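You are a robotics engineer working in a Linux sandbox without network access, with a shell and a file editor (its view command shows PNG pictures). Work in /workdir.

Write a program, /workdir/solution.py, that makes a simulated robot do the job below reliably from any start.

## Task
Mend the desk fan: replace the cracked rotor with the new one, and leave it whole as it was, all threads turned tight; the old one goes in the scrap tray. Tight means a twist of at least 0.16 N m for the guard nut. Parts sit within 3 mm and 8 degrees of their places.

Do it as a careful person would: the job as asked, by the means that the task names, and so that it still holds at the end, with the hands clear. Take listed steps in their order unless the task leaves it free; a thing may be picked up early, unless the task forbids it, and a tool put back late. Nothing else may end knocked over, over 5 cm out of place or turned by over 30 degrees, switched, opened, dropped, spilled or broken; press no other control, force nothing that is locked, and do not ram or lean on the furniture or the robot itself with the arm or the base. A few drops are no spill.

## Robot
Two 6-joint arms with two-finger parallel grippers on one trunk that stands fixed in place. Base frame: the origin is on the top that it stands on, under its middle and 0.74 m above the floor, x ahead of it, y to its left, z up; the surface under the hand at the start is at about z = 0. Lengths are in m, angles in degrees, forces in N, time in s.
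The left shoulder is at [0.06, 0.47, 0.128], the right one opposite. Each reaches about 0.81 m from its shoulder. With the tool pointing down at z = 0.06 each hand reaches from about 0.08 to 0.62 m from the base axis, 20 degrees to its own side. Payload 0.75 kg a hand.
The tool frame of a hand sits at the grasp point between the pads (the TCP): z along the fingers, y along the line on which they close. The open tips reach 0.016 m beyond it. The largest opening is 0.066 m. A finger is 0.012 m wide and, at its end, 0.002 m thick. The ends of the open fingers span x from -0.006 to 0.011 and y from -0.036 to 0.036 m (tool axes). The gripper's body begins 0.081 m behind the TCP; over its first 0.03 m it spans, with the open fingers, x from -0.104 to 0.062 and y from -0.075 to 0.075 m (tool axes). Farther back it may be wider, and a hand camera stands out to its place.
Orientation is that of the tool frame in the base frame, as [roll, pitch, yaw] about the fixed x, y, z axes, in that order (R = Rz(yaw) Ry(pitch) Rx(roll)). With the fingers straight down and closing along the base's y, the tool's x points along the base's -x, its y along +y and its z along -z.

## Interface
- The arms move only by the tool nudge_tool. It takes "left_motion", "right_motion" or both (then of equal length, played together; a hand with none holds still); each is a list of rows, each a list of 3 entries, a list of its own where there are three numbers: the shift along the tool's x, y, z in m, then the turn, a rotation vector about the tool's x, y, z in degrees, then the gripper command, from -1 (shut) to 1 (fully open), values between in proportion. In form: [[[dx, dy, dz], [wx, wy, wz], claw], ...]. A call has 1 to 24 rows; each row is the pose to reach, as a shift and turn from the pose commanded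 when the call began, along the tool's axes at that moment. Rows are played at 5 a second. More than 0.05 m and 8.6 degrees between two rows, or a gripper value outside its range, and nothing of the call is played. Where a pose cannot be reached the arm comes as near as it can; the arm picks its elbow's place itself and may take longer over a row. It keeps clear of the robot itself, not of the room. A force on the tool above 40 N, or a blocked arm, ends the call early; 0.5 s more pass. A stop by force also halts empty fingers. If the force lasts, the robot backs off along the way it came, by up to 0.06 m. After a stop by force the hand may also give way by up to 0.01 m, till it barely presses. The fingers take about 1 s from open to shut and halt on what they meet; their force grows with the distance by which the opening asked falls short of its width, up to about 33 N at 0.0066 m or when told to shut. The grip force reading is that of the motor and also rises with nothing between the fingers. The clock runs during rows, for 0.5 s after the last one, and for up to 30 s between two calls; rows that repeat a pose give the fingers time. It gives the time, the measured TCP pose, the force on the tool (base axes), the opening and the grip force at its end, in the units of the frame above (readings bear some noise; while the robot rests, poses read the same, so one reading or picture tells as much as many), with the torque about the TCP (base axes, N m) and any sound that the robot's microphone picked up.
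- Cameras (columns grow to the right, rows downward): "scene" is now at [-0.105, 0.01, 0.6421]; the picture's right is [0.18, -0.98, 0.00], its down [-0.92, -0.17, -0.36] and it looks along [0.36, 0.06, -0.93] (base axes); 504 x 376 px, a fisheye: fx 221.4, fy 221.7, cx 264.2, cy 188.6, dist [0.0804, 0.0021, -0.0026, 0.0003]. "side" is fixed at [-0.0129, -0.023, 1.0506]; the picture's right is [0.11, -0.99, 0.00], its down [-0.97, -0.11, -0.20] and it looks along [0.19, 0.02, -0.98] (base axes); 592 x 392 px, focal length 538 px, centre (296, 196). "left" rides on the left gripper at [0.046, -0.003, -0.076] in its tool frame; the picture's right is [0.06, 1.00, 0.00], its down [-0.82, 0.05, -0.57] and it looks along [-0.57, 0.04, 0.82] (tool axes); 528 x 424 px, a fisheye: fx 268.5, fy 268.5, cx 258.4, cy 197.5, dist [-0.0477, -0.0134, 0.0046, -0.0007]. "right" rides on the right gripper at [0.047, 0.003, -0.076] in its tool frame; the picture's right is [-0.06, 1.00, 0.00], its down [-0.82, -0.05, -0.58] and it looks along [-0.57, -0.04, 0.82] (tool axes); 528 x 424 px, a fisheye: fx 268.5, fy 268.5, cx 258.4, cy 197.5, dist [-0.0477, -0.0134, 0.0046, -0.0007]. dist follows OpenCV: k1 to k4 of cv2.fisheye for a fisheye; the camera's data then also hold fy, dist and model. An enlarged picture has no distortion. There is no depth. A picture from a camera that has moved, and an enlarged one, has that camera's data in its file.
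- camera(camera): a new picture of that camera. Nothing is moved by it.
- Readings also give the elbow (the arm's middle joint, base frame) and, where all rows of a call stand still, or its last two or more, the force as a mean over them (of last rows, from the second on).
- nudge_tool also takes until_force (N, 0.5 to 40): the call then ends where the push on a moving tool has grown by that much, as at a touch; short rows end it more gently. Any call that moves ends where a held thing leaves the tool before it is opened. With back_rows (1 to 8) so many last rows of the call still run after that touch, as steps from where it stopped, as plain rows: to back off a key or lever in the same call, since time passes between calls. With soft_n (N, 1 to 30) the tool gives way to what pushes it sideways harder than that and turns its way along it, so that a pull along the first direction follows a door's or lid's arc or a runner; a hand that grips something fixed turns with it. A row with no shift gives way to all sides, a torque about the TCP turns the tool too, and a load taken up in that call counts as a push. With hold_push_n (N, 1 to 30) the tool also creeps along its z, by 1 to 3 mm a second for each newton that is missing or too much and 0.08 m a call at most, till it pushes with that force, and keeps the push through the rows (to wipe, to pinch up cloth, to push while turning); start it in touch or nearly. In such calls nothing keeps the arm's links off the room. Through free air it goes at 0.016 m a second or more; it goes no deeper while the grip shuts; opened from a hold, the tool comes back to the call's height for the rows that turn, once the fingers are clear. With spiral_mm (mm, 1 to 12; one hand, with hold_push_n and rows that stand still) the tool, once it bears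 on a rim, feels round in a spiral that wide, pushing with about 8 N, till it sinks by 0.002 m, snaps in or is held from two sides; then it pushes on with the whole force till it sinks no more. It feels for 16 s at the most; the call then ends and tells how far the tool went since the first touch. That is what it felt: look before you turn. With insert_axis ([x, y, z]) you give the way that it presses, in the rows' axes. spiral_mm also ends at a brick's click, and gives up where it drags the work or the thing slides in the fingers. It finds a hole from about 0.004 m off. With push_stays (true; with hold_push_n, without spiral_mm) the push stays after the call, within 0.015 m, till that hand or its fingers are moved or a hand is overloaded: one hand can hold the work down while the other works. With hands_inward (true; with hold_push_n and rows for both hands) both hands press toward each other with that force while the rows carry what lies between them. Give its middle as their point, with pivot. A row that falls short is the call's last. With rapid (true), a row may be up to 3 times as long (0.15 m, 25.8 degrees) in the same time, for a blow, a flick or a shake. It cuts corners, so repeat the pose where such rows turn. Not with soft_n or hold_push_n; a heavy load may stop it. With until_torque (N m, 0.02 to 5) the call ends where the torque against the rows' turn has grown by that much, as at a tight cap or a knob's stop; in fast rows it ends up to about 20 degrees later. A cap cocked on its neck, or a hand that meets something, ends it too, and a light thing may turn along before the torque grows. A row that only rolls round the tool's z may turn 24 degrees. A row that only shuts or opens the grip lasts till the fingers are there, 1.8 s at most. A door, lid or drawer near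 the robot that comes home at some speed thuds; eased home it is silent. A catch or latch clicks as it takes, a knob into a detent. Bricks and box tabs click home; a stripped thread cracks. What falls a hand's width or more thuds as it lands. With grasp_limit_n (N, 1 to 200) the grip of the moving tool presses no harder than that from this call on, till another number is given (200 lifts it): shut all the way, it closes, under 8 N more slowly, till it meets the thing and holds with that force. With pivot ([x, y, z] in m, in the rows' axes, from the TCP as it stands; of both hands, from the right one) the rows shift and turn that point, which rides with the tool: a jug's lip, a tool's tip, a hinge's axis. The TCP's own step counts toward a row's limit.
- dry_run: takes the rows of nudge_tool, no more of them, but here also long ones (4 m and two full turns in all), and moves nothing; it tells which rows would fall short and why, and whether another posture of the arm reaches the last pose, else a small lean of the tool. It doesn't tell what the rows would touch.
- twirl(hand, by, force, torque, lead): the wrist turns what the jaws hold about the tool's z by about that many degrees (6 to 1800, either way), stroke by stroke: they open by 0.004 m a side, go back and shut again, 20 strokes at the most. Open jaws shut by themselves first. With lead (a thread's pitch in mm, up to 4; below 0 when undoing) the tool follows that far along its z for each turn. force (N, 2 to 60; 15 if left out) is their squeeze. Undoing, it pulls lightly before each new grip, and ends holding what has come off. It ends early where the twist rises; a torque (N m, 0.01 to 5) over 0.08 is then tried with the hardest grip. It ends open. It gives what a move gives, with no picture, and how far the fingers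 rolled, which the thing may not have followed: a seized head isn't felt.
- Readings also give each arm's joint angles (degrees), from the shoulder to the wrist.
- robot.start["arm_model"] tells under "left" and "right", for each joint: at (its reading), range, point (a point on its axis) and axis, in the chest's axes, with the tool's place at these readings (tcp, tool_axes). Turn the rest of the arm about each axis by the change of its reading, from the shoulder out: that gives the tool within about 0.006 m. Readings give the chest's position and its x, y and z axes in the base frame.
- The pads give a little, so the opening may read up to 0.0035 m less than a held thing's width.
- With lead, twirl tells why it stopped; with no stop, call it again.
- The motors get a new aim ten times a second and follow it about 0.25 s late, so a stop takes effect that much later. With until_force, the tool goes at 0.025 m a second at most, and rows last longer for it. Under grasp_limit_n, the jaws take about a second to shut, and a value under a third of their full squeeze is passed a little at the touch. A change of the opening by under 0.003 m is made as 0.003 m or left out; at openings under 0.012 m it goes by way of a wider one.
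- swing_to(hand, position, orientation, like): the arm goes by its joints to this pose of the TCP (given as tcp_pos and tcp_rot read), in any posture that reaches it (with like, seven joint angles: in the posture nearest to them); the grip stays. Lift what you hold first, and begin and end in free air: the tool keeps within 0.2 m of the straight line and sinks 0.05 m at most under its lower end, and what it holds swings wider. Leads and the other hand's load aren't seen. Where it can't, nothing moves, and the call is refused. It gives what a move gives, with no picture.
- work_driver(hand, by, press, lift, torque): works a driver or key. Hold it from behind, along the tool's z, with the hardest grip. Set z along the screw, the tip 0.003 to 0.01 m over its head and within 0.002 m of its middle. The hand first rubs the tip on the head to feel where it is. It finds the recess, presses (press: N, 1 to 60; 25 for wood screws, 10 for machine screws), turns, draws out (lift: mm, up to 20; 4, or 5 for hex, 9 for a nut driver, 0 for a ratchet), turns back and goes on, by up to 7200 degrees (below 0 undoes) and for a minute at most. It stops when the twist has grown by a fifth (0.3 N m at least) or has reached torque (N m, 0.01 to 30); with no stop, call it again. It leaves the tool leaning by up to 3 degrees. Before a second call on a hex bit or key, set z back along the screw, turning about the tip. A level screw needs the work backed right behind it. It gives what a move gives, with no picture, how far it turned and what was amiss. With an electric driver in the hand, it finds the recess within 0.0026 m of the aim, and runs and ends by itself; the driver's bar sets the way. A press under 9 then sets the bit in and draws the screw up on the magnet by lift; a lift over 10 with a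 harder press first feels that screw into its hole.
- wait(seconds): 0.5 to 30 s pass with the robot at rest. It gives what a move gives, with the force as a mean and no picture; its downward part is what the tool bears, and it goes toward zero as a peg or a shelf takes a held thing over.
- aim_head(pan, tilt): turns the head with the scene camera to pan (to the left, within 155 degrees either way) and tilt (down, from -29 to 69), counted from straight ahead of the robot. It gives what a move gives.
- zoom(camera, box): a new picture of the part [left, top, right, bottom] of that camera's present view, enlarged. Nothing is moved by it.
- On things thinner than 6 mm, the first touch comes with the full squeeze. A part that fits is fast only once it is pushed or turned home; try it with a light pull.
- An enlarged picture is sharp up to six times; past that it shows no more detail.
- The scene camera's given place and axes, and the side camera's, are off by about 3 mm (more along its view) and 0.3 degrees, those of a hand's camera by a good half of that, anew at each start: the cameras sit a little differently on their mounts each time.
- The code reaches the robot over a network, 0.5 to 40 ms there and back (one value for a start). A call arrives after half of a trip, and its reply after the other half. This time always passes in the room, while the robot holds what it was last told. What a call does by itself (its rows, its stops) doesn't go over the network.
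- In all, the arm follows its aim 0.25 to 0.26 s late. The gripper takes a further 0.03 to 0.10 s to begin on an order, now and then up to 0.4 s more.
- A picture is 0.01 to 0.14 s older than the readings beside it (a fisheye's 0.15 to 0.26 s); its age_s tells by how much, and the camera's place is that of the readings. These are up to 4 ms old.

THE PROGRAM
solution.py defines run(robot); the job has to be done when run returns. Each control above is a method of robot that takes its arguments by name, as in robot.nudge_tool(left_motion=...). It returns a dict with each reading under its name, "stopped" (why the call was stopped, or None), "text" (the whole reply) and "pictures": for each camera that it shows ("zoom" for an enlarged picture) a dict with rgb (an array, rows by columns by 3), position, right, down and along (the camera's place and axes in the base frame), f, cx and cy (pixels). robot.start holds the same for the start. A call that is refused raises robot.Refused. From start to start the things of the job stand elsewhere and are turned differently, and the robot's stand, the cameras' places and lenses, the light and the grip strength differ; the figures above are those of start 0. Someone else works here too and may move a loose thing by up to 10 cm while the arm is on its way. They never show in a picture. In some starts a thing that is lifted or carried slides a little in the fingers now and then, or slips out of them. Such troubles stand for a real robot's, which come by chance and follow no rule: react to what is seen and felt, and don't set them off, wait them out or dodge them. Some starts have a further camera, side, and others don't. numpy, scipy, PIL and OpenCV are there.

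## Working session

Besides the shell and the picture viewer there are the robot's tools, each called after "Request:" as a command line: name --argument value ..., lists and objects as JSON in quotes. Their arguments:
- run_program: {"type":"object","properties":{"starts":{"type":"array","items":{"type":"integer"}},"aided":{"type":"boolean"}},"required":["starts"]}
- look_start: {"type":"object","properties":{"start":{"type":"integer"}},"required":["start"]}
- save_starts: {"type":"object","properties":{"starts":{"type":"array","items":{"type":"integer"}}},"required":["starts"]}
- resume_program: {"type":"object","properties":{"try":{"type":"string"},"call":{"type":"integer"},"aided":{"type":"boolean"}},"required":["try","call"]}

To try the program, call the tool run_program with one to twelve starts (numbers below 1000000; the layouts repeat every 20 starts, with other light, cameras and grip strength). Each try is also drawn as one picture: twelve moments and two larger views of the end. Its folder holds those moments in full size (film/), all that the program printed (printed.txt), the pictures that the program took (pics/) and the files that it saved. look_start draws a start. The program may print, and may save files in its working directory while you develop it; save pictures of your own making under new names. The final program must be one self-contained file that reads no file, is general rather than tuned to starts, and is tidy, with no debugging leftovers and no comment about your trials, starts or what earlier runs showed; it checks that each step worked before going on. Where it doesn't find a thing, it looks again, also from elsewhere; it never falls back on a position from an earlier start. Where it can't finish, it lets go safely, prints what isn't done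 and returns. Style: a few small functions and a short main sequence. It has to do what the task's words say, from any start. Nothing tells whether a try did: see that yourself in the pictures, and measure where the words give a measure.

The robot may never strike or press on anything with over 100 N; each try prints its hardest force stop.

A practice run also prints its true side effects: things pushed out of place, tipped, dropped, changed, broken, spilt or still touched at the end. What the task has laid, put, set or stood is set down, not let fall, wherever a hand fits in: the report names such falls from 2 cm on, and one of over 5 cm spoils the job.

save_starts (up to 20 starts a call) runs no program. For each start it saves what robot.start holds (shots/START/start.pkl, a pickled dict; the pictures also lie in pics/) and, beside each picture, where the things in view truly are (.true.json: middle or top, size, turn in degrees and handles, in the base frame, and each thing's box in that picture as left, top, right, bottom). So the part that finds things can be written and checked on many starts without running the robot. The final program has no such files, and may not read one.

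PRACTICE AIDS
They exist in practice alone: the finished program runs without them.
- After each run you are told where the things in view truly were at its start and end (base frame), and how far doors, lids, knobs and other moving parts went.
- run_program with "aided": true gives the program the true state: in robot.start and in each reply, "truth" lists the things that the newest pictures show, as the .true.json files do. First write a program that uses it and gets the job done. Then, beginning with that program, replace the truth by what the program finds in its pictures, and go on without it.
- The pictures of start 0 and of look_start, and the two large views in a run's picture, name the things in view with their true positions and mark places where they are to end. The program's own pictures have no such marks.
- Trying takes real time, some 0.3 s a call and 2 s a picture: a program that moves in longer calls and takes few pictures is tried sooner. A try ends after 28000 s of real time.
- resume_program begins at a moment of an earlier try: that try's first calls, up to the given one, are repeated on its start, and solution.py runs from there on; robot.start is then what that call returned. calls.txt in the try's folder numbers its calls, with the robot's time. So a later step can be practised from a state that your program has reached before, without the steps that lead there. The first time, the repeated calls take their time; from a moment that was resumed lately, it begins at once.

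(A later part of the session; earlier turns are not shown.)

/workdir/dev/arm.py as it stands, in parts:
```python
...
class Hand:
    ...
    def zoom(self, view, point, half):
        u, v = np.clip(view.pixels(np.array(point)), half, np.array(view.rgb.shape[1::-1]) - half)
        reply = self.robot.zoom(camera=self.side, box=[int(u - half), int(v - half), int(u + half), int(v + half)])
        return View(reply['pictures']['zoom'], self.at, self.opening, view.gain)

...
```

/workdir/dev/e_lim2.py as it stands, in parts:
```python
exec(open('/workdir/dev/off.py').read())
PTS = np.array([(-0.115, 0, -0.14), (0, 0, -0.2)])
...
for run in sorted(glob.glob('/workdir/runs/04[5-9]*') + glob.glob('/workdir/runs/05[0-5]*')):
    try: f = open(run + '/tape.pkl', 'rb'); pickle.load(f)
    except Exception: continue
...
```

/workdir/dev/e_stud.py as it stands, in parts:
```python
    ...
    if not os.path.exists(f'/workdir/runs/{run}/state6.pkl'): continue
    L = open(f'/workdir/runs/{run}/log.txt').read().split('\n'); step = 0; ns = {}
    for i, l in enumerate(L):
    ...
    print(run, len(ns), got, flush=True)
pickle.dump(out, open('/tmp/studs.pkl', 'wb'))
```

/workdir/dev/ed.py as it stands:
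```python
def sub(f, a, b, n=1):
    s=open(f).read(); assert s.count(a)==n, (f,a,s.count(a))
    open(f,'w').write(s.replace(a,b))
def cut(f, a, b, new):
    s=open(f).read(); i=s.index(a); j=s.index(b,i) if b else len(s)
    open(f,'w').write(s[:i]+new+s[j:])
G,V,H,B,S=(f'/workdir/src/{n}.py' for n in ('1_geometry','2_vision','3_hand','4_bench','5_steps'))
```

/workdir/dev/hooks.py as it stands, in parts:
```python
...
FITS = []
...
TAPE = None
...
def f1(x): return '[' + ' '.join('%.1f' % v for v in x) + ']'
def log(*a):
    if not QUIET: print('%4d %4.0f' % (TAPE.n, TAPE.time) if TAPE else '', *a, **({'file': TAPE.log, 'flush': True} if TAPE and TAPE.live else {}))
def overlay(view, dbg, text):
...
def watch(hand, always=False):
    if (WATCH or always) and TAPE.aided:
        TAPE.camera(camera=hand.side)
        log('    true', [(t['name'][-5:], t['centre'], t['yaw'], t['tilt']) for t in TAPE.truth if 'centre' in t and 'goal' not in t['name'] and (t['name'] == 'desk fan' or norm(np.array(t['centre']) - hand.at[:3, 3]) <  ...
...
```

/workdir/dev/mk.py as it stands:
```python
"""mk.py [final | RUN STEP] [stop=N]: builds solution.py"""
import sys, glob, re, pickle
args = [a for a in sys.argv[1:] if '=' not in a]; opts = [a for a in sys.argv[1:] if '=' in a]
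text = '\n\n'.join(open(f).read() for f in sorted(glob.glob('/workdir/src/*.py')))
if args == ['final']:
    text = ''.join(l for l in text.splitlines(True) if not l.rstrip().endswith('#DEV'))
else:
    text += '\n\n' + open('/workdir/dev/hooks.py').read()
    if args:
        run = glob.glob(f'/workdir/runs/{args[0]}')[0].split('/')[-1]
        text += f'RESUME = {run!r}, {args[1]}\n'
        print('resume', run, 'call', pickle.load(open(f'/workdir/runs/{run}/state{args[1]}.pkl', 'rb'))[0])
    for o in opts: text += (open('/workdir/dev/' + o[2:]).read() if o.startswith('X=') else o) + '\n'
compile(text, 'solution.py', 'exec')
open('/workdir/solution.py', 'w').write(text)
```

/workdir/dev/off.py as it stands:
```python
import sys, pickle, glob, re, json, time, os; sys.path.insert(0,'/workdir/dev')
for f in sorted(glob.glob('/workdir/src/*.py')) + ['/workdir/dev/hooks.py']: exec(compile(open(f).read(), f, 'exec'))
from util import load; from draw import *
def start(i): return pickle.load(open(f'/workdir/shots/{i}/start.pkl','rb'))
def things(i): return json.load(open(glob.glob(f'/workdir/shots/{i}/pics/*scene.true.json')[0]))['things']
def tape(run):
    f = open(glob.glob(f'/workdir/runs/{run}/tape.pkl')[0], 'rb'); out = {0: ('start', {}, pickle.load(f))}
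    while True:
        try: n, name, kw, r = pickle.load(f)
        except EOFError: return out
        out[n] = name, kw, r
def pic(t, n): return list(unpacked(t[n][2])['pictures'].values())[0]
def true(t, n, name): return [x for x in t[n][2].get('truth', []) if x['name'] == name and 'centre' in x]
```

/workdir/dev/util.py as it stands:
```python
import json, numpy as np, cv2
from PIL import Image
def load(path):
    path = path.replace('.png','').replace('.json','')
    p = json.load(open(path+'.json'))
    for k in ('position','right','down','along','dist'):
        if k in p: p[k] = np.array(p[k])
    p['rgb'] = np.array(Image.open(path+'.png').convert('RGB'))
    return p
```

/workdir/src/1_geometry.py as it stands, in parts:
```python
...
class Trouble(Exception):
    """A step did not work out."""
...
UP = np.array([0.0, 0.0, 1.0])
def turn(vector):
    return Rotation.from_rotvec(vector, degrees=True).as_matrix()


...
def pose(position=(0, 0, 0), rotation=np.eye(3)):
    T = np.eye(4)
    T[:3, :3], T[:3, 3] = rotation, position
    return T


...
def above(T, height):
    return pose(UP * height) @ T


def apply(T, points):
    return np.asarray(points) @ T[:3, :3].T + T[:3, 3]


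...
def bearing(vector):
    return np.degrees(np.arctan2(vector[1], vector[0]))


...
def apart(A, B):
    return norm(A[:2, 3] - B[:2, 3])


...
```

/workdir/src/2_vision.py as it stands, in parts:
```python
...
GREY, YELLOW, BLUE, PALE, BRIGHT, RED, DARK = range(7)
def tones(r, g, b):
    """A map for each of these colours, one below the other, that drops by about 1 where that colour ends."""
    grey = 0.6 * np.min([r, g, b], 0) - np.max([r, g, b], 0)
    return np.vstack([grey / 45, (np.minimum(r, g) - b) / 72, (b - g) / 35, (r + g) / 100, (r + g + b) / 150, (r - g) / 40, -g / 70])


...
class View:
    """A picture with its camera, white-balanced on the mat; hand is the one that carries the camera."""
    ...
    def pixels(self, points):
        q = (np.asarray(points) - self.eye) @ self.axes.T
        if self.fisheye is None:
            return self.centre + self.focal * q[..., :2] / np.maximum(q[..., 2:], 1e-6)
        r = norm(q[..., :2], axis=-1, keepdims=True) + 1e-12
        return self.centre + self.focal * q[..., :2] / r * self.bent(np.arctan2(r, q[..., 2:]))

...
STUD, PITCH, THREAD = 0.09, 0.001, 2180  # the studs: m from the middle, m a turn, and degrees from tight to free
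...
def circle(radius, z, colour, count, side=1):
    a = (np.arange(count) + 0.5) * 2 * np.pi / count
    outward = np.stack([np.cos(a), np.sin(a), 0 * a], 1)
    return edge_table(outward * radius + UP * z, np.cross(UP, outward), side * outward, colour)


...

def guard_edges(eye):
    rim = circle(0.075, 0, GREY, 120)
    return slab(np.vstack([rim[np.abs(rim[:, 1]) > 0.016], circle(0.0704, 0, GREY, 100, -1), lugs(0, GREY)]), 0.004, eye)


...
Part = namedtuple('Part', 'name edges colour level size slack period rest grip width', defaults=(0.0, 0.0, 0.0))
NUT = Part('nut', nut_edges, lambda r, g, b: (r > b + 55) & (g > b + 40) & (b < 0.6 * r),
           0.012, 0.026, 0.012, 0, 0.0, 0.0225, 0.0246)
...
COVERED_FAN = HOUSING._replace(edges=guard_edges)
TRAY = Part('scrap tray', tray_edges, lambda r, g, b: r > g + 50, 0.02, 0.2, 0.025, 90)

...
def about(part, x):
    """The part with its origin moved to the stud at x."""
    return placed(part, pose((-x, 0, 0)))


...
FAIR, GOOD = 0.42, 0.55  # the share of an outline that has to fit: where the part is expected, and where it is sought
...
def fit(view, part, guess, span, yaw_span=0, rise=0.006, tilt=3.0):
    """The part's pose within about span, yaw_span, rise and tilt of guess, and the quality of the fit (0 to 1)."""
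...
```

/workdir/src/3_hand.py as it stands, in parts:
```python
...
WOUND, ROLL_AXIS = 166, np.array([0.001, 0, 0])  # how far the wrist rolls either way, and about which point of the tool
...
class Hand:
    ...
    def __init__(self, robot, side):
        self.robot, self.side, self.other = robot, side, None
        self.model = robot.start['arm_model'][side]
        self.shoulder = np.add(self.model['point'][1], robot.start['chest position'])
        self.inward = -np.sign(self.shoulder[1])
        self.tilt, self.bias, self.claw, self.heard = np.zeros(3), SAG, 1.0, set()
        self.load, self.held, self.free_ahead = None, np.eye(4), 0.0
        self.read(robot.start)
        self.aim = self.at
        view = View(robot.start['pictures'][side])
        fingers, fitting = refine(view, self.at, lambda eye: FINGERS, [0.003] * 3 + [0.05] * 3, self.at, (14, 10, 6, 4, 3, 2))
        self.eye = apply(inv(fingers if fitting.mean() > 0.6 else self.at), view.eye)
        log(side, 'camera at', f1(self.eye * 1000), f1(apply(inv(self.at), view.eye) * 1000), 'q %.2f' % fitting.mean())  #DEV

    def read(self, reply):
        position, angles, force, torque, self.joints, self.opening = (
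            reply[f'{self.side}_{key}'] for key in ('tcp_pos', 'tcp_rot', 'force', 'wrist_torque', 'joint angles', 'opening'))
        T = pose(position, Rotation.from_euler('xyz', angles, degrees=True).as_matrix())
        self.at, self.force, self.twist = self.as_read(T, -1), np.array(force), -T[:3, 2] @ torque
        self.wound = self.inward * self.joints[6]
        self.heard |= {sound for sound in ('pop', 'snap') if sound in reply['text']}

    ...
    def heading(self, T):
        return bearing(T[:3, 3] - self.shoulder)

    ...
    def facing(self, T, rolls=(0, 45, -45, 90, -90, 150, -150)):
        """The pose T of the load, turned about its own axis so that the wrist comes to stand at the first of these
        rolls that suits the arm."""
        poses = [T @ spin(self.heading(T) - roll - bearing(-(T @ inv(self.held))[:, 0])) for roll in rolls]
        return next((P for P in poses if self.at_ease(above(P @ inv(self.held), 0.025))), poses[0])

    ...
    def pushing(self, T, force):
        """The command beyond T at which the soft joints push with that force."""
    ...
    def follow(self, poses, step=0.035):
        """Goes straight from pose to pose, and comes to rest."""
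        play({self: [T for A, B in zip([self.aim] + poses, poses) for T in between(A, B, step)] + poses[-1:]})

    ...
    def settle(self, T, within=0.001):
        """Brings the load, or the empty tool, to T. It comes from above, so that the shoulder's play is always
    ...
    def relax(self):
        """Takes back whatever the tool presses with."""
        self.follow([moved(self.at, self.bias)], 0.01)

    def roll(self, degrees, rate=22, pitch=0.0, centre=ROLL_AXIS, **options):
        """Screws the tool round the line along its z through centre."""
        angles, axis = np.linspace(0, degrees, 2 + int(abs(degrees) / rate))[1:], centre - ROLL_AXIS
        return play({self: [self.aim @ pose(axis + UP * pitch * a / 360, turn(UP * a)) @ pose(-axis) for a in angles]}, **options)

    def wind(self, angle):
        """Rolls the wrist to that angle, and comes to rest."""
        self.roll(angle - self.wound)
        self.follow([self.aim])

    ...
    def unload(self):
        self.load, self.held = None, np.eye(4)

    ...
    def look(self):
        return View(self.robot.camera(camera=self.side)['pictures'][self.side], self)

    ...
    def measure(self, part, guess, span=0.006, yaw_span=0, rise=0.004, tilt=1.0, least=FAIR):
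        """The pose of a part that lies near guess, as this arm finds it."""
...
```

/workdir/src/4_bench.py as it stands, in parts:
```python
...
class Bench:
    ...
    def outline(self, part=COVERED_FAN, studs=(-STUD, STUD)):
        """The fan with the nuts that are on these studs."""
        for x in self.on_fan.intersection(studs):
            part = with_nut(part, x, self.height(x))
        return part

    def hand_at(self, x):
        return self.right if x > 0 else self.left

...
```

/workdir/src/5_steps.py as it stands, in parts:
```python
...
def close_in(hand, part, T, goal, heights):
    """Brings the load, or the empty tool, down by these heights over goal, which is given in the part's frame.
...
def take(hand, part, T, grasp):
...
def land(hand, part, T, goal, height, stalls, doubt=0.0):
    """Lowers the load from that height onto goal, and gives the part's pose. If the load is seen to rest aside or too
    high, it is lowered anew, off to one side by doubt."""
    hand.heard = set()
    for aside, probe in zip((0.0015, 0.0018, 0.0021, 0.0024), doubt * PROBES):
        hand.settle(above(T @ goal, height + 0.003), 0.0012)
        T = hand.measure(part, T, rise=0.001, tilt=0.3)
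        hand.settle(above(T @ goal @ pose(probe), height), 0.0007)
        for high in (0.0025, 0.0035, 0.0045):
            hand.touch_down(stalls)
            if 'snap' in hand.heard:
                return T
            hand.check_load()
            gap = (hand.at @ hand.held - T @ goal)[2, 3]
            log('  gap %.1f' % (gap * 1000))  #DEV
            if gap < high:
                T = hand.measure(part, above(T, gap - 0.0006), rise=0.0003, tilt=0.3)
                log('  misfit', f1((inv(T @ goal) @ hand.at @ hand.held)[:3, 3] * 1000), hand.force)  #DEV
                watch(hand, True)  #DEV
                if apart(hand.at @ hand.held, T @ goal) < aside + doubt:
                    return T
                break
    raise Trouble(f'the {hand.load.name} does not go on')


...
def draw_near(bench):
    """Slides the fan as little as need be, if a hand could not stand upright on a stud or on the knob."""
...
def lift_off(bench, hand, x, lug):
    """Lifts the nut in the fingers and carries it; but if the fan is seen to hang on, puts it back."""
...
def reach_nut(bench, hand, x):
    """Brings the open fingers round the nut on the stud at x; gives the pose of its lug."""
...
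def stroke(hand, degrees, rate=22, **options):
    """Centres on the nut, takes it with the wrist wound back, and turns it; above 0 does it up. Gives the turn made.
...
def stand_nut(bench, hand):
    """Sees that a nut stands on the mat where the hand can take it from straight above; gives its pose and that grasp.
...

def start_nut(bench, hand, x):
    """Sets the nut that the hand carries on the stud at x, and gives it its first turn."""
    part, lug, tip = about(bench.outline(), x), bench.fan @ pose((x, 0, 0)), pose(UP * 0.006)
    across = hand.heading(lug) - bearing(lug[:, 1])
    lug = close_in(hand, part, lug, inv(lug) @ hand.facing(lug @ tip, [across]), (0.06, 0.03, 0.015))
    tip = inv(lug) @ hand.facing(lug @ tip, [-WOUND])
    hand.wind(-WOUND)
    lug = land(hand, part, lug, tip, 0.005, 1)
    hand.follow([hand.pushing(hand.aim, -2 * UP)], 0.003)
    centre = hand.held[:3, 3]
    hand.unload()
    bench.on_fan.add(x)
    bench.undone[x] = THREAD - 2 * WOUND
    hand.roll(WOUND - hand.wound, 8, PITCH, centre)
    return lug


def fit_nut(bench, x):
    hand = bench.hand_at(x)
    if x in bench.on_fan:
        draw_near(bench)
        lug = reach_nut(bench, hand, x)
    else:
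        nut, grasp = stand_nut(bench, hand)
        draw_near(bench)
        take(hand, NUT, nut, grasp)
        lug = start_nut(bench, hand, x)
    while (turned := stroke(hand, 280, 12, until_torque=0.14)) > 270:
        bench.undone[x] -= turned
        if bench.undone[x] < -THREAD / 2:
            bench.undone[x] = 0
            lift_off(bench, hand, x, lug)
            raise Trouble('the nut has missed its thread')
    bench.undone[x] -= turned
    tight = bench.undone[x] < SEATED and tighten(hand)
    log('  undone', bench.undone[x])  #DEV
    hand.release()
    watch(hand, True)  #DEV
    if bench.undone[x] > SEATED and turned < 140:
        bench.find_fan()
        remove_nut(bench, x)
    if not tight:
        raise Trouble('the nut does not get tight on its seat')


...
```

View /tmp/m.png

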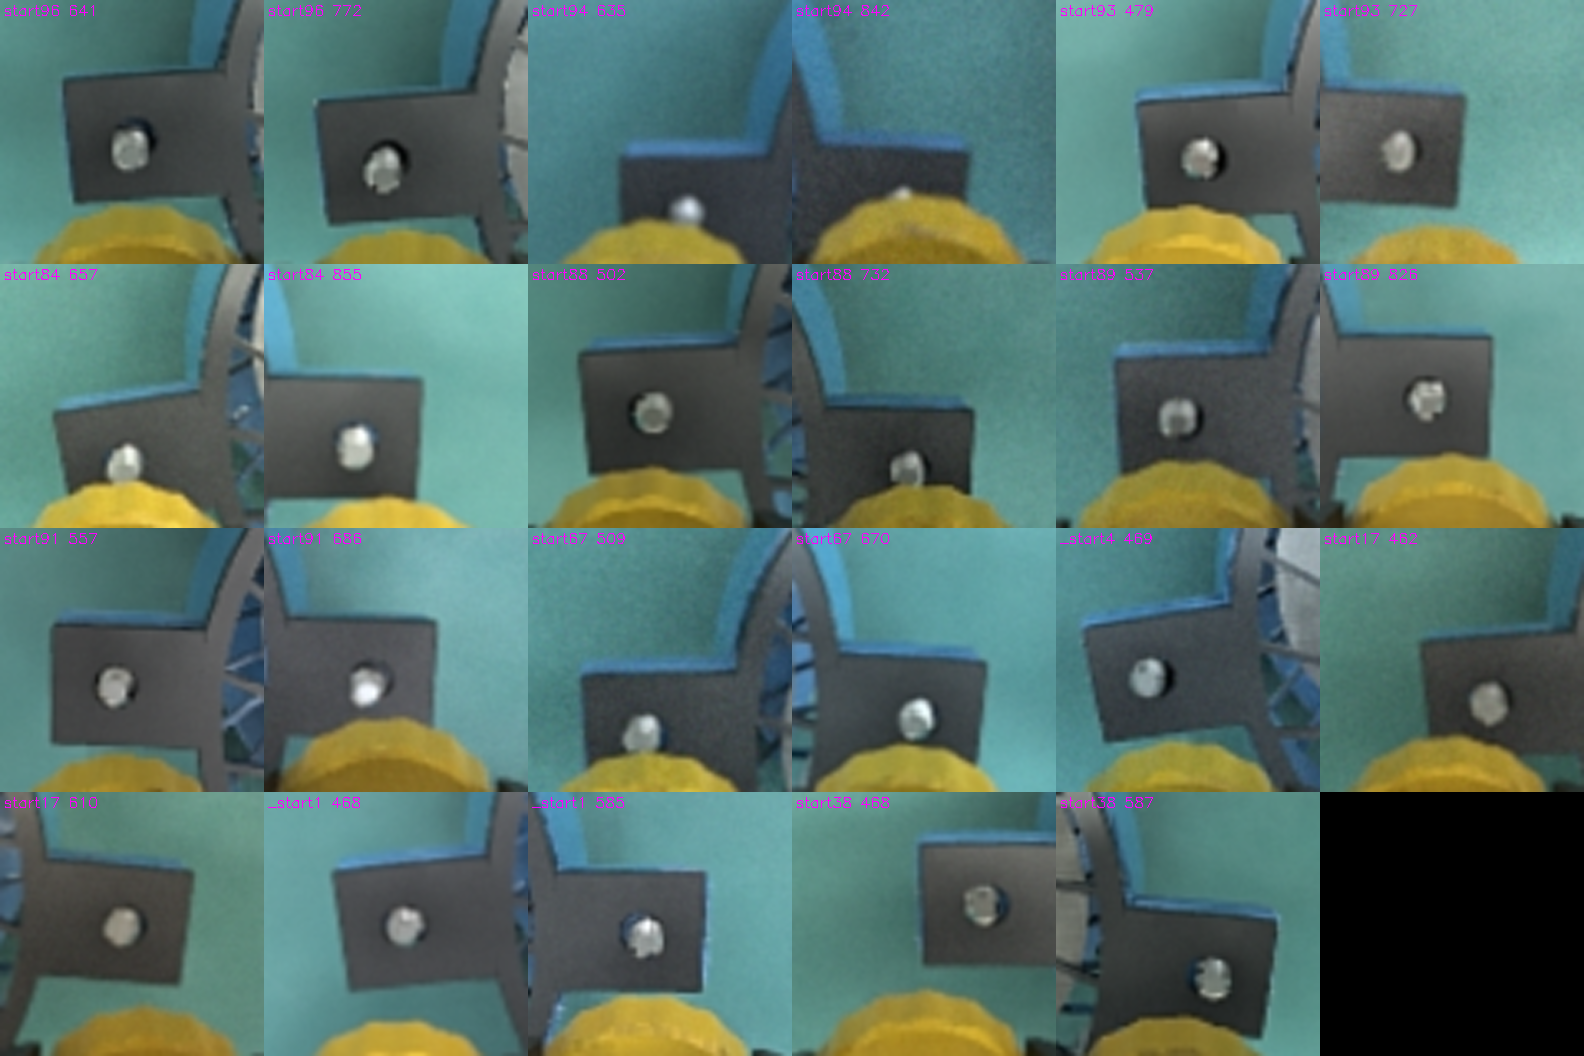

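```bash
cd /workdir && cat > dev/e_stud2.py <<'EOF'
exec(open('/workdir/dev/off.py').read())
import types
QUIET = True
data = pickle.load(open('/tmp/studs.pkl', 'rb'))
R, TOP = float(sys.argv[1]), float(sys.argv[2])
def stud_edges(eye):
    rims = np.vstack([circle(R, z, BRIGHT, 32) for z in (0, TOP)]); ends = np.repeat([-1, 1], 32)
    return rims[facing(rims, eye) != (ends > 0)]
ST = Part('stud', stud_edges, None, 0, 0.006, 0, 0)
rows = []; ims = []
at = lambda l: np.array(l.split(' at [')[1].split(']')[0].split(), float)
for run, n, step, _, d, T in data:
    L = open(f'/workdir/runs/{run}/log.txt').read().split('\n'); mis = []
    i0 = next(i for i, l in enumerate(L) if l.split() and l.split()[0] == str(n))
    for i in range(i0, len(L)):
        if 'misfit' in L[i]: mis.append(at(L[i - 2]) - at(L[i - 1]))
        if 'undone' in L[i] or 'TROUBLE' in L[i]: end = L[i].split()[-1]; break
    v = View.__new__(View); vars(v).update(d); v.hand = types.SimpleNamespace(side='r')
    v.rgb = np.repeat(v.tones[4 * 424:5 * 424, :, None] * 50, 3, 2)
    S_, q = fit(v, ST, T, 0.002, 0, 0.0001)
    rel = (S_ - T)[:3, 3] * 1000
    clear = apply(inv(v.tool), T[:3, 3] + UP * TOP); slope = np.degrees(np.arctan2(0.047 - clear[0], clear[2] + .076))
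    if len(sys.argv) > 3: print(run, n, step, 'q %.2f' % q, 'ang %.0f' % slope, f1(rel[:2]), '|', *[f1(m[:2]) for m in mis], end[:5])
    if slope < 17.5 and mis and end[-1].isdigit() and abs(float(end)) < 30: rows.append((*rel[:2], *mis[-1][:2], q))
    im = overlay(v, FITS[-1][3], ''); u, w = (v.pixels(T[:3, 3] + UP * .003) * 2).astype(int)
    ims.append(cv2.resize(im[w - 24:w + 24, u - 24:u + 24], None, fx=3, fy=3))
rows = np.array(rows); print(len(rows), rows.mean(0), rows.std(0), 'diff', (rows[:, 2:4] - rows[:, :2]).mean(0), (rows[:, 2:4] - rows[:, :2]).std(0))
ims += [0 * ims[0]] * (-len(ims) % 10)
cv2.imwrite('/tmp/m2.png', np.vstack([np.hstack(ims[i:i + 10]) for i in range(0, len(ims), 10)])[..., ::-1])
EOF
timeout 300 python3 dev/e_stud2.py 0.003 0.006 v
```

```text
053_start21 464 6 q 0.97 ang 14 [-0.6 -0.8] | [0.5 -0.2] 6.600
053_start21 567 7 q 1.00 ang 17 [-0.3 0.6] | [0.6 -0.1] 2.300
053_start24 488 6 q 0.84 ang 17 [-1.1 -1.2] | [1.9 0.2] [0.9 0.1] -1.79
053_start24 607 7 q 1.00 ang 17 [-0.3 0.7] | [1.0 0.9] 1.700
053_start25 507 6 q 1.00 ang 15 [-1.4 -0.8] | [1.5 -0.5] [0.3 4.4] [0.1 0.7] 3.699
053_start25 643 7 q 0.91 ang 14 [-0.9 1.0] | [-0.4 0.4] 5.899
053_start29 460 6 q 0.72 ang 14 [-1.0 -0.6] | [-0.1 -0.8] 11.20
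053_start29 575 7 q 0.84 ang 15 [-1.2 -0.3] | [-1.1 -1.3] [-1.0 -0.9] 9.299
053_start31 481 6 q 1.00 ang 16 [-1.1 -0.6] | [0.3 -0.6] 16.39
053_start31 598 7 q 0.91 ang 17 [0.2 -0.1] | [0.4 -0.7] 9.000
053_start32 460 6 q 0.81 ang 17 [-1.0 -0.5] | [0.1 -0.4] 11.39
053_start32 571 7 q 0.84 ang 18 [-0.9 0.2] | [-0.6 -0.3] 10.60
053_start33 464 6 q 0.97 ang 17 [-1.2 -0.7] | [-0.1 -0.4] 10.79
053_start33 569 7 q 0.72 ang 15 [-0.4 -0.0] | [0.7 -0.5] 3.5
053_start34 544 6 q 0.81 ang 13 [-0.9 1.2] | [0.1 0.2] 1.900
053_start34 670 7 q 1.00 ang 15 [-0.7 1.1] | [-0.1 0.8] 6.500
053_start35 613 6 q 0.81 ang 15 [-0.6 -0.5] | [0.0 -0.4] 11.99
053_start35 721 7 q 1.00 ang 18 [-0.9 0.8] | [-0.1 0.6] 8.200
053_start36 517 6 q 1.00 ang 16 [-0.6 0.3] | [0.9 0.5] 1.299
053_start36 635 7 q 0.97 ang 17 [-0.9 0.1] | [-0.4 0.0] -11.0
053_start38 468 6 q 0.91 ang 14 [-1.2 -0.8] | [-1.3 -1.4] [0.1 0.8] -5.19
053_start38 587 7 q 0.94 ang 18 [-0.6 1.1] | [0.1 1.3] 1.100
053_start41 475 6 q 1.00 ang 13 [-0.3 1.3] | [0.7 -0.4] 0.899
053_start41 587 7 q 0.72 ang 13 [-0.4 1.1] | [-0.2 0.8] 2.199
055_start44 461 6 q 0.94 ang 15 [-0.7 -0.9] | [1.3 -0.3] 16.00
055_start44 565 7 q 0.62 ang 14 [-0.5 -1.5] | [-0.7 -1.3] -7.39
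055_start47 481 6 q 1.00 ang 18 [-0.4 -0.5] | [0.6 -0.9] 8.100
055_start47 592 7 q 1.00 ang 16 [-0.5 -0.4] | [-0.2 -0.9] 18.69
055_start50 477 6 q 0.84 ang 14 [-0.7 0.2] | [-0.4 0.2] 2.199
055_start57 481 6 q 1.00 ang 16 [-0.9 -1.4] | [1.3 0.3] 1.599
055_start57 594 7 q 1.00 ang 12 [0.8 0.8] | was
050_start16 523 6 q 1.00 ang 16 [-1.1 0.0] | [-0.2 0.1] -3.90
050_start16 653 7 q 0.94 ang 17 [-0.9 0.2] | [-1.3 1.5] [1.2 -0.6] -91.6
050_start17 462 6 q 1.00 ang 17 [-0.1 -0.5] | [-0.7 -1.5] [0.8 0.7] one
050_start17 610 7 q 1.00 ang 15 [-0.4 -0.6] | [-0.4 1.8] [-0.2 1.8] [0.2 1.7] [-0.3 1.6] on
050_start17 694 7 q 1.00 ang 15 [-0.8 -0.7] | [-0.4 -1.1] 3.600
051_start1 468 6 q 0.66 ang 15 [-0.6 0.4] | [0.7 -0.5] 6.100
051_start1 585 7 q 0.81 ang 16 [0.6 0.8] | [1.1 1.6] [1.2 1.3] [1.2 1.3] [1.3 1.2] on
052_start4 469 6 q 1.00 ang 16 [-0.7 -1.4] | [0.1 1.5] was
059_start96 641 6 q 1.00 ang 15 [1.2 -0.6] | [-1.3 -0.3] was
059_start93 479 6 q 1.00 ang 17 [-1.4 -1.0] | [-0.7 -0.8] 5.599
056_start67 509 6 q 0.75 ang 19 [-1.2 -0.7] | [-0.5 -1.2] 7.399
056_start65 608 6 q 0.97 ang 17 [-0.8 -0.5] | [0.8 -1.2] 8.800
056_start65 727 7 q 0.91 ang 17 [-1.1 -0.5] | [-0.7 -1.1] 5.099
32 [-0.7874 -0.1831  0.1531 -0.2125  0.9014] [0.3531 0.7688 0.6    0.6363 0.1127] diff [ 0.9405 -0.0294] [0.5721 0.751 ]
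```

```bash
cd /workdir && cat > /tmp/ed4.py <<'EOF'
exec(open('/workdir/dev/ed.py').read())
sub(V, '''def guard_edges(eye):''', '''def stud_edges(eye):
    foot, top = (circle(0.003, z, BRIGHT, 32) for z in (0, 0.004))
    return np.vstack([foot[facing(foot, eye)], top[~facing(top, eye)]])


def guard_edges(eye):''')
sub(V, "TRAY = Part(", "BARE_STUD = Part('stud', stud_edges, None, 0.006, 0.006, 0.002, 0)\nTRAY = Part(")
cut(S, "def start_nut(", "def fit_nut(", '''def aim_at_stud(hand, part, lug):
    """Winds the wrist back over a lug; gives the lug's pose, and that of the nut on the stud's tip in the lug's frame.
    The guard has play on the studs, so the stud itself is measured, with the nut held aside."""
    tip = above(lug, 0.006)
    lug = close_in(hand, part, lug, inv(lug) @ hand.facing(tip, [hand.heading(lug) - bearing(lug[:, 1])]), (0.06, 0.03))
    tip = hand.facing(above(lug, 0.006), [-WOUND])
    hand.wind(-WOUND)
    hand.settle(pose(0.015 * (UP - hand.at[:3, 0])) @ tip, 0.0015)
    tip, lug = inv(lug) @ tip, hand.measure(part, lug, rise=0.002, tilt=0.5)
    stud, quality = fit(hand.look(), BARE_STUD, lug, BARE_STUD.slack, rise=0.0001)
    log('  stud', f1((stud - lug)[:3, 3] * 1000), 'tool', f1(hand.at[:3, :3].T @ (stud - lug)[:3, 3] * 1000), 'q %.2f' % quality)  #DEV
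    if TAPE.aided: u, v = hand.look().pixels(lug[:3, 3]).astype(int).tolist(); TAPE.zoom(camera=hand.side, box=[u - 44, v - 44, u + 44, v + 44])  #DEV
    return lug, pose(apply(inv(lug), stud[:3, 3]) * (quality > GOOD)) @ tip


def start_nut(bench, hand, x):
    """Sets the nut that the hand carries on the stud at x, and gives it its first turn. Gives the lug's pose, and
    whether the nut has stayed on the stud."""
    part = about(bench.outline(), x)
    lug, tip = aim_at_stud(hand, part, bench.fan @ pose((x, 0, 0)))
    lug = land(hand, part, lug, tip, 0.005, 1)
    try:
        hand.follow([hand.pushing(hand.aim, -2 * UP)], 0.003)
        hand.roll(WOUND - hand.wound, 8, PITCH, hand.held[:3, 3])
        hand.relax()
        lug = hand.measure(part, lug, rise=0.001, tilt=0.3)
        log('  after', f1((hand.at @ hand.held - lug @ tip)[:3, 3] * 1000), 'tool', f1(hand.at[:3, :3].T @ (hand.at @ hand.held - lug @ tip)[:3, 3] * 1000))  #DEV
        watch(hand, True)  #DEV
        return lug, apart(hand.at @ hand.held, lug @ tip) < 0.0025
    finally:
        hand.unload()
        bench.on_fan.add(x)
        bench.undone[x] = THREAD - 2 * WOUND


''')
cut(S, "def fit_nut(", "    bench.undone[x] -= turned\n    tight", '''def fit_nut(bench, x):
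    hand = bench.hand_at(x)
    if x in bench.on_fan:
        draw_near(bench)
        lug, threaded = reach_nut(bench, hand, x), True
    else:
        nut, grasp = stand_nut(bench, hand)
        draw_near(bench)
        take(hand, NUT, nut, grasp)
        lug, threaded = start_nut(bench, hand, x)
    while threaded and (turned := stroke(hand, 280, 12, until_torque=0.14)) > 270:
        bench.undone[x] -= turned
        threaded = bench.undone[x] > -THREAD / 2
    if not threaded:
        bench.undone[x] = THREAD - 2 * WOUND if bench.undone[x] > 0 else 0
        lift_off(bench, hand, x, lug)
        raise Trouble('the nut has missed its thread')
''')
sub(S, "        bench.undone[x] = THREAD - 2 * WOUND if bench.undone[x] > 0 else 0\n", "        bench.undone[x] = max(bench.undone[x], 0)\n")
sub(S, "log('  misfit', f1((inv(T @ goal) @ hand.at @ hand.held)[:3, 3] * 1000), hand.force)", "log('  misfit', f1(hand.at[:3, :3].T @ (hand.at @ hand.held - T @ goal)[:3, 3] * 1000), hand.force)")
EOF
python3 /tmp/ed4.py && python3 dev/mk.py
```

```text
(no output)
```

Request:
run_program --starts '[76,97,64,81,87,98]' --aided true

```text
start 76: the program ran to its end; ended at 1183 s after 783 calls; force stops 0; side effects: none; picture: runs/060_start76/film.png
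truly, at the start (base frame, m): desk fan middle [0.345, 0.054, 0.053], turned -59.0 degrees; fan guard middle [0.345, 0.054, 0.104], turned -59.0 degrees; new rotor middle [0.367, -0.19, 0.014], turned -82.0 degrees; guard nut middle [0.298, 0.131, 0.106], turned -59.0 degrees; guard nut middle [0.391, -0.023, 0.106], turned -59.0 degrees; cracked rotor middle [0.344, 0.052, 0.078], turned -59.0 degrees; scrap tray top [0.32, 0.318, 0.004], turned -80.0 degrees; scrap tray middle [0.32, 0.318, 0.015], turned -80.0 degrees; leaflet middle [0.614, 0.083, 0.133], turned -87.0 degrees
truly, at the end (base frame, m): desk fan middle [0.336, 0.036, 0.053], turned -65.0 degrees; fan guard middle [0.336, 0.035, 0.104], turned -65.0 degrees; new rotor middle [0.335, 0.034, 0.078], turned -69.0 degrees; guard nut middle [0.298, 0.117, 0.107], turned 82.0 degrees; guard nut middle [0.374, -0.046, 0.107], turned 35.0 degrees; cracked rotor middle [0.318, 0.318, 0.018], turned -21.0 degrees; scrap tray top [0.321, 0.318, 0.004], turned -80.0 degrees; scrap tray middle [0.321, 0.318, 0.015], turned -80.0 degrees
The fan is mended.

start 97: the program ran to its end; ended at 1028 s after 720 calls; force stops 0; side effects: none; picture: runs/060_start97/film.png
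truly, at the start (base frame, m): desk fan middle [0.318, -0.048, 0.053], turned -87.0 degrees; fan guard middle [0.318, -0.048, 0.104], turned -87.0 degrees; new rotor middle [0.217, -0.305, 0.014], turned 129.0 degrees; guard nut middle [0.314, 0.042, 0.106], turned -87.0 degrees; guard nut middle [0.322, -0.138, 0.106], turned -87.0 degrees; cracked rotor middle [0.317, -0.05, 0.078], turned -87.0 degrees; scrap tray top [0.162, 0.221, 0.004], turned -120.0 degrees; leaflet middle [0.563, -0.071, 0.133], turned -88.0 degrees; scrap tray middle [0.162, 0.221, 0.015], turned -120.0 degrees
truly, at the end (base frame, m): desk fan middle [0.322, -0.062, 0.053], turned -86.0 degrees; fan guard middle [0.321, -0.063, 0.104], turned -87.0 degrees; new rotor middle [0.322, -0.059, 0.078], turned 136.0 degrees; guard nut middle [0.316, 0.028, 0.107], turned 47.0 degrees; guard nut middle [0.327, -0.151, 0.107], turned 49.0 degrees; cracked rotor middle [0.161, 0.221, 0.018], turned -105.0 degrees; scrap tray top [0.163, 0.219, 0.004], turned -120.0 degrees; scrap tray middle [0.163, 0.219, 0.015], turned -120.0 degrees
The fan is mended.

start 64: the program ran to its end; ended at 1335 s after 902 calls; force stops 0; side effects: none; picture: runs/060_start64/film.png
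truly, at the start (base frame, m): desk fan middle [0.343, -0.041, 0.053], turned -76.0 degrees; fan guard middle [0.343, -0.041, 0.104], turned -76.0 degrees; new rotor middle [0.203, -0.321, 0.014], turned -124.0 degrees; guard nut middle [0.322, 0.046, 0.106], turned -76.0 degrees; guard nut middle [0.364, -0.129, 0.106], turned -76.0 degrees; cracked rotor middle [0.342, -0.043, 0.078], turned -76.0 degrees; scrap tray top [0.194, 0.219, 0.004], turned -109.0 degrees; scrap tray middle [0.194, 0.219, 0.015], turned -109.0 degrees; leaflet middle [0.587, -0.12, 0.133], turned -93.0 degrees
truly, at the end (base frame, m): desk fan middle [0.356, -0.054, 0.053], turned -68.0 degrees; fan guard middle [0.356, -0.054, 0.104], turned -68.0 degrees; new rotor middle [0.354, -0.055, 0.078], turned -114.0 degrees; guard nut middle [0.322, 0.029, 0.107], turned 72.0 degrees; guard nut middle [0.39, -0.138, 0.107], turned 50.0 degrees; cracked rotor middle [0.193, 0.213, 0.018], turned -107.0 degrees; scrap tray top [0.194, 0.219, 0.004], turned -109.0 degrees; scrap tray middle [0.194, 0.219, 0.015], turned -109.0 degrees; leaflet middle [0.587, -0.12, 0.133], turned -93.0 degrees
Trouble in doing up the right nut: the nut is still on its thread
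Trouble in doing up the left nut: the fan is not where it was
The fan is mended.

start 81: the program ran to its end; ended at 1143 s after 754 calls; force stops 0; side effects: none; picture: runs/060_start81/film.png
truly, at the start (base frame, m): desk fan middle [0.292, 0.001, 0.053], turned -127.0 degrees; fan guard middle [0.292, 0.001, 0.104], turned -127.0 degrees; new rotor middle [0.252, -0.238, 0.014], turned -105.0 degrees; guard nut middle [0.346, 0.073, 0.106], turned -127.0 degrees; guard nut middle [0.237, -0.07, 0.106], turned -127.0 degrees; cracked rotor middle [0.289, 0.001, 0.078], turned -127.0 degrees; scrap tray top [0.26, 0.326, 0.004], turned -105.0 degrees; scrap tray middle [0.26, 0.326, 0.015], turned -105.0 degrees; leaflet middle [0.596, 0.017, 0.133], turned -92.0 degrees
truly, at the end (base frame, m): desk fan middle [0.288, 0.015, 0.053], turned -129.0 degrees; fan guard middle [0.288, 0.015, 0.104], turned -129.0 degrees; new rotor middle [0.286, 0.013, 0.078], turned -96.0 degrees; guard nut middle [0.344, 0.085, 0.107], turned 17.0 degrees; guard nut middle [0.232, -0.055, 0.107], turned -17.0 degrees; cracked rotor middle [0.259, 0.339, 0.018], turned 146.0 degrees; scrap tray top [0.26, 0.325, 0.004], turned -105.0 degrees; scrap tray middle [0.26, 0.325, 0.015], turned -105.0 degrees
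The fan is mended.

start 87: the program ran to its end; ended at 1082 s after 728 calls; force stops 0; side effects: none; picture: runs/060_start87/film.png
truly, at the start (base frame, m): desk fan middle [0.301, -0.021, 0.053], turned -90.0 degrees; fan guard middle [0.301, -0.021, 0.104], turned -90.0 degrees; new rotor middle [0.3, -0.237, 0.014], turned -80.0 degrees; guard nut middle [0.301, 0.069, 0.106], turned -90.0 degrees; guard nut middle [0.3, -0.111, 0.106], turned -90.0 degrees; cracked rotor middle [0.299, -0.023, 0.078], turned -90.0 degrees; scrap tray top [0.286, 0.254, 0.004], turned -111.0 degrees; leaflet middle [0.511, -0.151, 0.133], turned -88.0 degrees; scrap tray middle [0.286, 0.254, 0.015], turned -111.0 degrees
truly, at the end (base frame, m): desk fan middle [0.304, -0.026, 0.053], turned -89.0 degrees; fan guard middle [0.303, -0.027, 0.104], turned -89.0 degrees; new rotor middle [0.303, -0.028, 0.078], turned -62.0 degrees; guard nut middle [0.302, 0.064, 0.107], turned 10.0 degrees; guard nut middle [0.306, -0.116, 0.106], turned 4.0 degrees; cracked rotor middle [0.293, 0.25, 0.018], turned -37.0 degrees; scrap tray top [0.286, 0.254, 0.004], turned -111.0 degrees; scrap tray middle [0.286, 0.254, 0.015], turned -111.0 degrees; leaflet middle [0.511, -0.151, 0.133], turned -88.0 degrees
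The fan is mended.

start 98: the program ran to its end; ended at 1086 s after 731 calls; force stops 0; side effects: none; picture: runs/060_start98/film.png
truly, at the start (base frame, m): desk fan middle [0.28, -0.03, 0.053], turned -104.0 degrees; fan guard middle [0.28, -0.03, 0.104], turned -104.0 degrees; new rotor middle [0.323, -0.251, 0.014], turned 170.0 degrees; guard nut middle [0.301, 0.058, 0.106], turned -104.0 degrees; guard nut middle [0.259, -0.117, 0.106], turned -104.0 degrees; cracked rotor middle [0.278, -0.031, 0.078], turned -104.0 degrees; scrap tray top [0.148, 0.232, 0.004], turned -117.0 degrees; leaflet middle [0.546, -0.013, 0.133], turned -87.0 degrees; scrap tray middle [0.148, 0.232, 0.015], turned -117.0 degrees
truly, at the end (base frame, m): desk fan middle [0.284, -0.023, 0.053], turned -94.0 degrees; fan guard middle [0.284, -0.023, 0.104], turned -94.0 degrees; new rotor middle [0.282, -0.023, 0.078], turned -160.0 degrees; guard nut middle [0.29, 0.066, 0.106], turned 49.0 degrees; guard nut middle [0.278, -0.113, 0.107], turned 52.0 degrees; cracked rotor middle [0.145, 0.228, 0.018], turned -154.0 degrees; scrap tray top [0.149, 0.23, 0.004], turned -117.0 degrees; scrap tray middle [0.149, 0.23, 0.015], turned -117.0 degrees
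The fan is mended.
```

```bash
cd /workdir && for d in runs/060*; do echo $d; sed -n '/==== step 6/,$p' $d/log.txt | grep -E "  stud |misfit|  after|undone|TROUBLE|behind" | cut -c1-110; done; python3 dev/e_miss.py | tail -7; cat > /tmp/p3.py <<'EOF'
import glob, pickle, cv2, numpy as np
ims = []
for run in sorted(glob.glob('/workdir/runs/060*')):
    ns = [int(l.split()[0]) + 2 for l in open(run + '/log.txt') if '  stud ' in l]
    f = open(run + '/tape.pkl', 'rb'); pickle.load(f)
    while True:
        try: n, name, kw, r = pickle.load(f)
        except EOFError: break
        if n in ns:
            im = cv2.imdecode(list(r['pictures'].values())[0]['rgb'], 1); h = im.shape[0]
            im = cv2.resize(im[h // 5:-h // 5, h // 5:-h // 5], (300, 300), interpolation=cv2.INTER_CUBIC); cv2.putText(im, f'{run[-7:]} {n}', (3, 15), 0, .5, (255, 0, 255), 1); ims.append(im)
ims += [0 * ims[0]] * (-len(ims) % 5)
cv2.imwrite('/tmp/m.png', np.vstack([np.hstack(ims[i:i + 5]) for i in range(0, len(ims), 5)])[..., ::-1])
EOF
timeout 300 python3 /tmp/p3.py
```

```text
runs/060_start64
 505  726   stud [-0.6 -1.5 0.0] tool [-1.4 0.9 -0.0] q 1.00
 519  743   misfit [1.0 -1.2 -0.6] [-10.6 -13.7   1.1]
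 528  750   misfit [2.3 -0.9 -0.5] [-8.8 -8.6  8.4]
 539  762   misfit [2.7 -3.3 -0.6] [ -9.  -10.    9.9]
 552  776   misfit [-0.2 1.0 -0.6] [-3.6 -3.  12.8]
 558  788   after [1.5 2.4 -0.9] tool [2.8 0.2 0.9]
 562  792   behind standing 0.57 hanging 0.85
 564  796 TROUBLE doing up the right nut the nut is still on its thread
 663  967   undone -321.10000000000014
 703 1020   stud [-0.8 0.2 0.0] tool [-0.5 0.7 -0.0] q 1.00
 720 1042 TROUBLE doing up the left nut the fan is not where it was
 786 1140   stud [-0.9 0.3 0.0] tool [-0.5 0.8 -0.0] q 1.00
 800 1156   misfit [0.8 -0.2 -0.5] [-6.1  9.   4.7]
 806 1168   after [0.4 -0.3 -1.1] tool [0.5 -0.1 1.1]
 888 1320   undone -0.6000000000000796
runs/060_start76
 530  784   stud [-1.2 0.1 0.0] tool [-0.9 -0.8 -0.0] q 1.00
 542  797   misfit [0.4 0.4 -0.5] [-16.2 -19.9  -0.9]
 548  809   after [1.1 0.9 -0.6] tool [1.3 0.7 0.6]
 623  941   undone 16.100000000000108
 689 1034   stud [0.1 1.6 0.0] tool [-1.4 -0.7 -0.0] q 1.00
 701 1047   misfit [0.7 0.1 -0.5] [-4.5  5.1  8.7]
 707 1059   after [0.4 -0.4 -1.0] tool [0.6 -0.0 1.0]
 771 1170   undone 2.500000000000142
runs/060_start81
 510  740   stud [-0.5 -0.0 0.0] tool [-0.3 -0.4 -0.0] q 1.00
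 522  752   misfit [0.5 -0.3 -0.4] [-4.2 -8.1 10.4]
 528  763   after [1.1 -0.4 -0.8] tool [-0.2 1.1 0.8]
 605  902   undone 3.099999999999767
 648  960   stud [0.1 1.0 0.0] tool [-0.9 -0.4 -0.0] q 1.00
 662  977   misfit [0.4 -0.0 -0.4] [ 6.1 -6.6 15. ]
 668  989   after [0.4 -0.1 -0.6] tool [0.4 -0.2 0.6]
 742 1129   undone -2.1000000000000227
runs/060_start87
 494  718   stud [-1.0 -1.2 0.0] tool [-1.5 0.2 0.0] q 0.88
 506  730   misfit [1.6 0.6 -0.5] [ -8.  -11.    6.9]
 515  739   misfit [-0.5 0.2 -0.7] [-5.7 -9.5  4.4]
 521  751   after [0.5 1.3 -1.4] tool [1.4 0.1 1.3]
 589  868   undone -34.900000000000034
 632  926   stud [0.6 0.8 0.0] tool [-0.6 -0.8 -0.0] q 0.88
 643  937   misfit [0.4 -0.1 -0.5] [-5.2  8.5  2.1]
 649  949   after [0.7 0.0 -1.1] tool [0.5 -0.5 1.1]
 714 1066   undone -4.099999999999881
runs/060_start97
 486  678   stud [-1.0 -1.4 0.0] tool [-1.6 0.5 -0.0] q 1.00
 498  691   misfit [2.3 0.6 -0.5] [-5.1 -6.2  5.9]
 508  702   misfit [2.8 -0.4 -0.5] [-1.9 -1.8  8.2]
 517  711   misfit [0.1 0.5 -0.7] [-3.6 -3.6  8.6]
 523  723   after [-0.3 1.7 -1.3] tool [1.4 -0.9 1.3]
 591  841   undone -12.199999999999932
 629  890   stud [0.3 1.6 0.0] tool [-1.5 -0.7 -0.0] q 1.00
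 637  895   misfit [0.5 0.1 -0.5] [ 0.9 -1.7  6.3]
 643  907   after [1.0 -0.2 -1.1] tool [0.8 -0.6 1.1]
 706 1013   undone 2.2000000000000455
runs/060_start98
 496  704   stud [-1.1 -1.2 0.0] tool [-1.7 0.0 -0.0] q 1.00
 509  718   misfit [0.6 0.4 -0.6] [ -6.8 -10.8   6.1]
 515  730   after [1.5 0.1 -0.8] tool [0.5 1.4 0.8]
 585  858   undone 11.399999999999835
 630  920   stud [-0.6 0.1 0.0] tool [-0.3 0.5 -0.0] q 1.00
 645  937   misfit [1.4 -0.4 -0.8] [ 5.2 -9.1 18.4]
 651  949   after [1.2 -1.3 0.6] tool [1.8 0.0 -0.6]
 717 1070   undone 2.299999999999983
060_start64 1.6/1.2:redo 2.5/0.3:redo 4.3/2.9:redo 1.0/3.9:BAD  the nut is still on its threa 0.8/0.6:u-1
060_start76 0.6/0.5:u16 0.7/1.2:u3
060_start81 0.6/0.8:u3 0.4/1.4:u-2
060_start87 1.7/0.3:redo 0.5/2.2:u-35 0.4/0.9:u-4
060_start97 2.4/0.5:redo 2.8/0.5:redo 0.5/2.4:u-12 0.5/1.1:u2
060_start98 0.7/0.8:u11 1.5/0.8:u2
116 7
```

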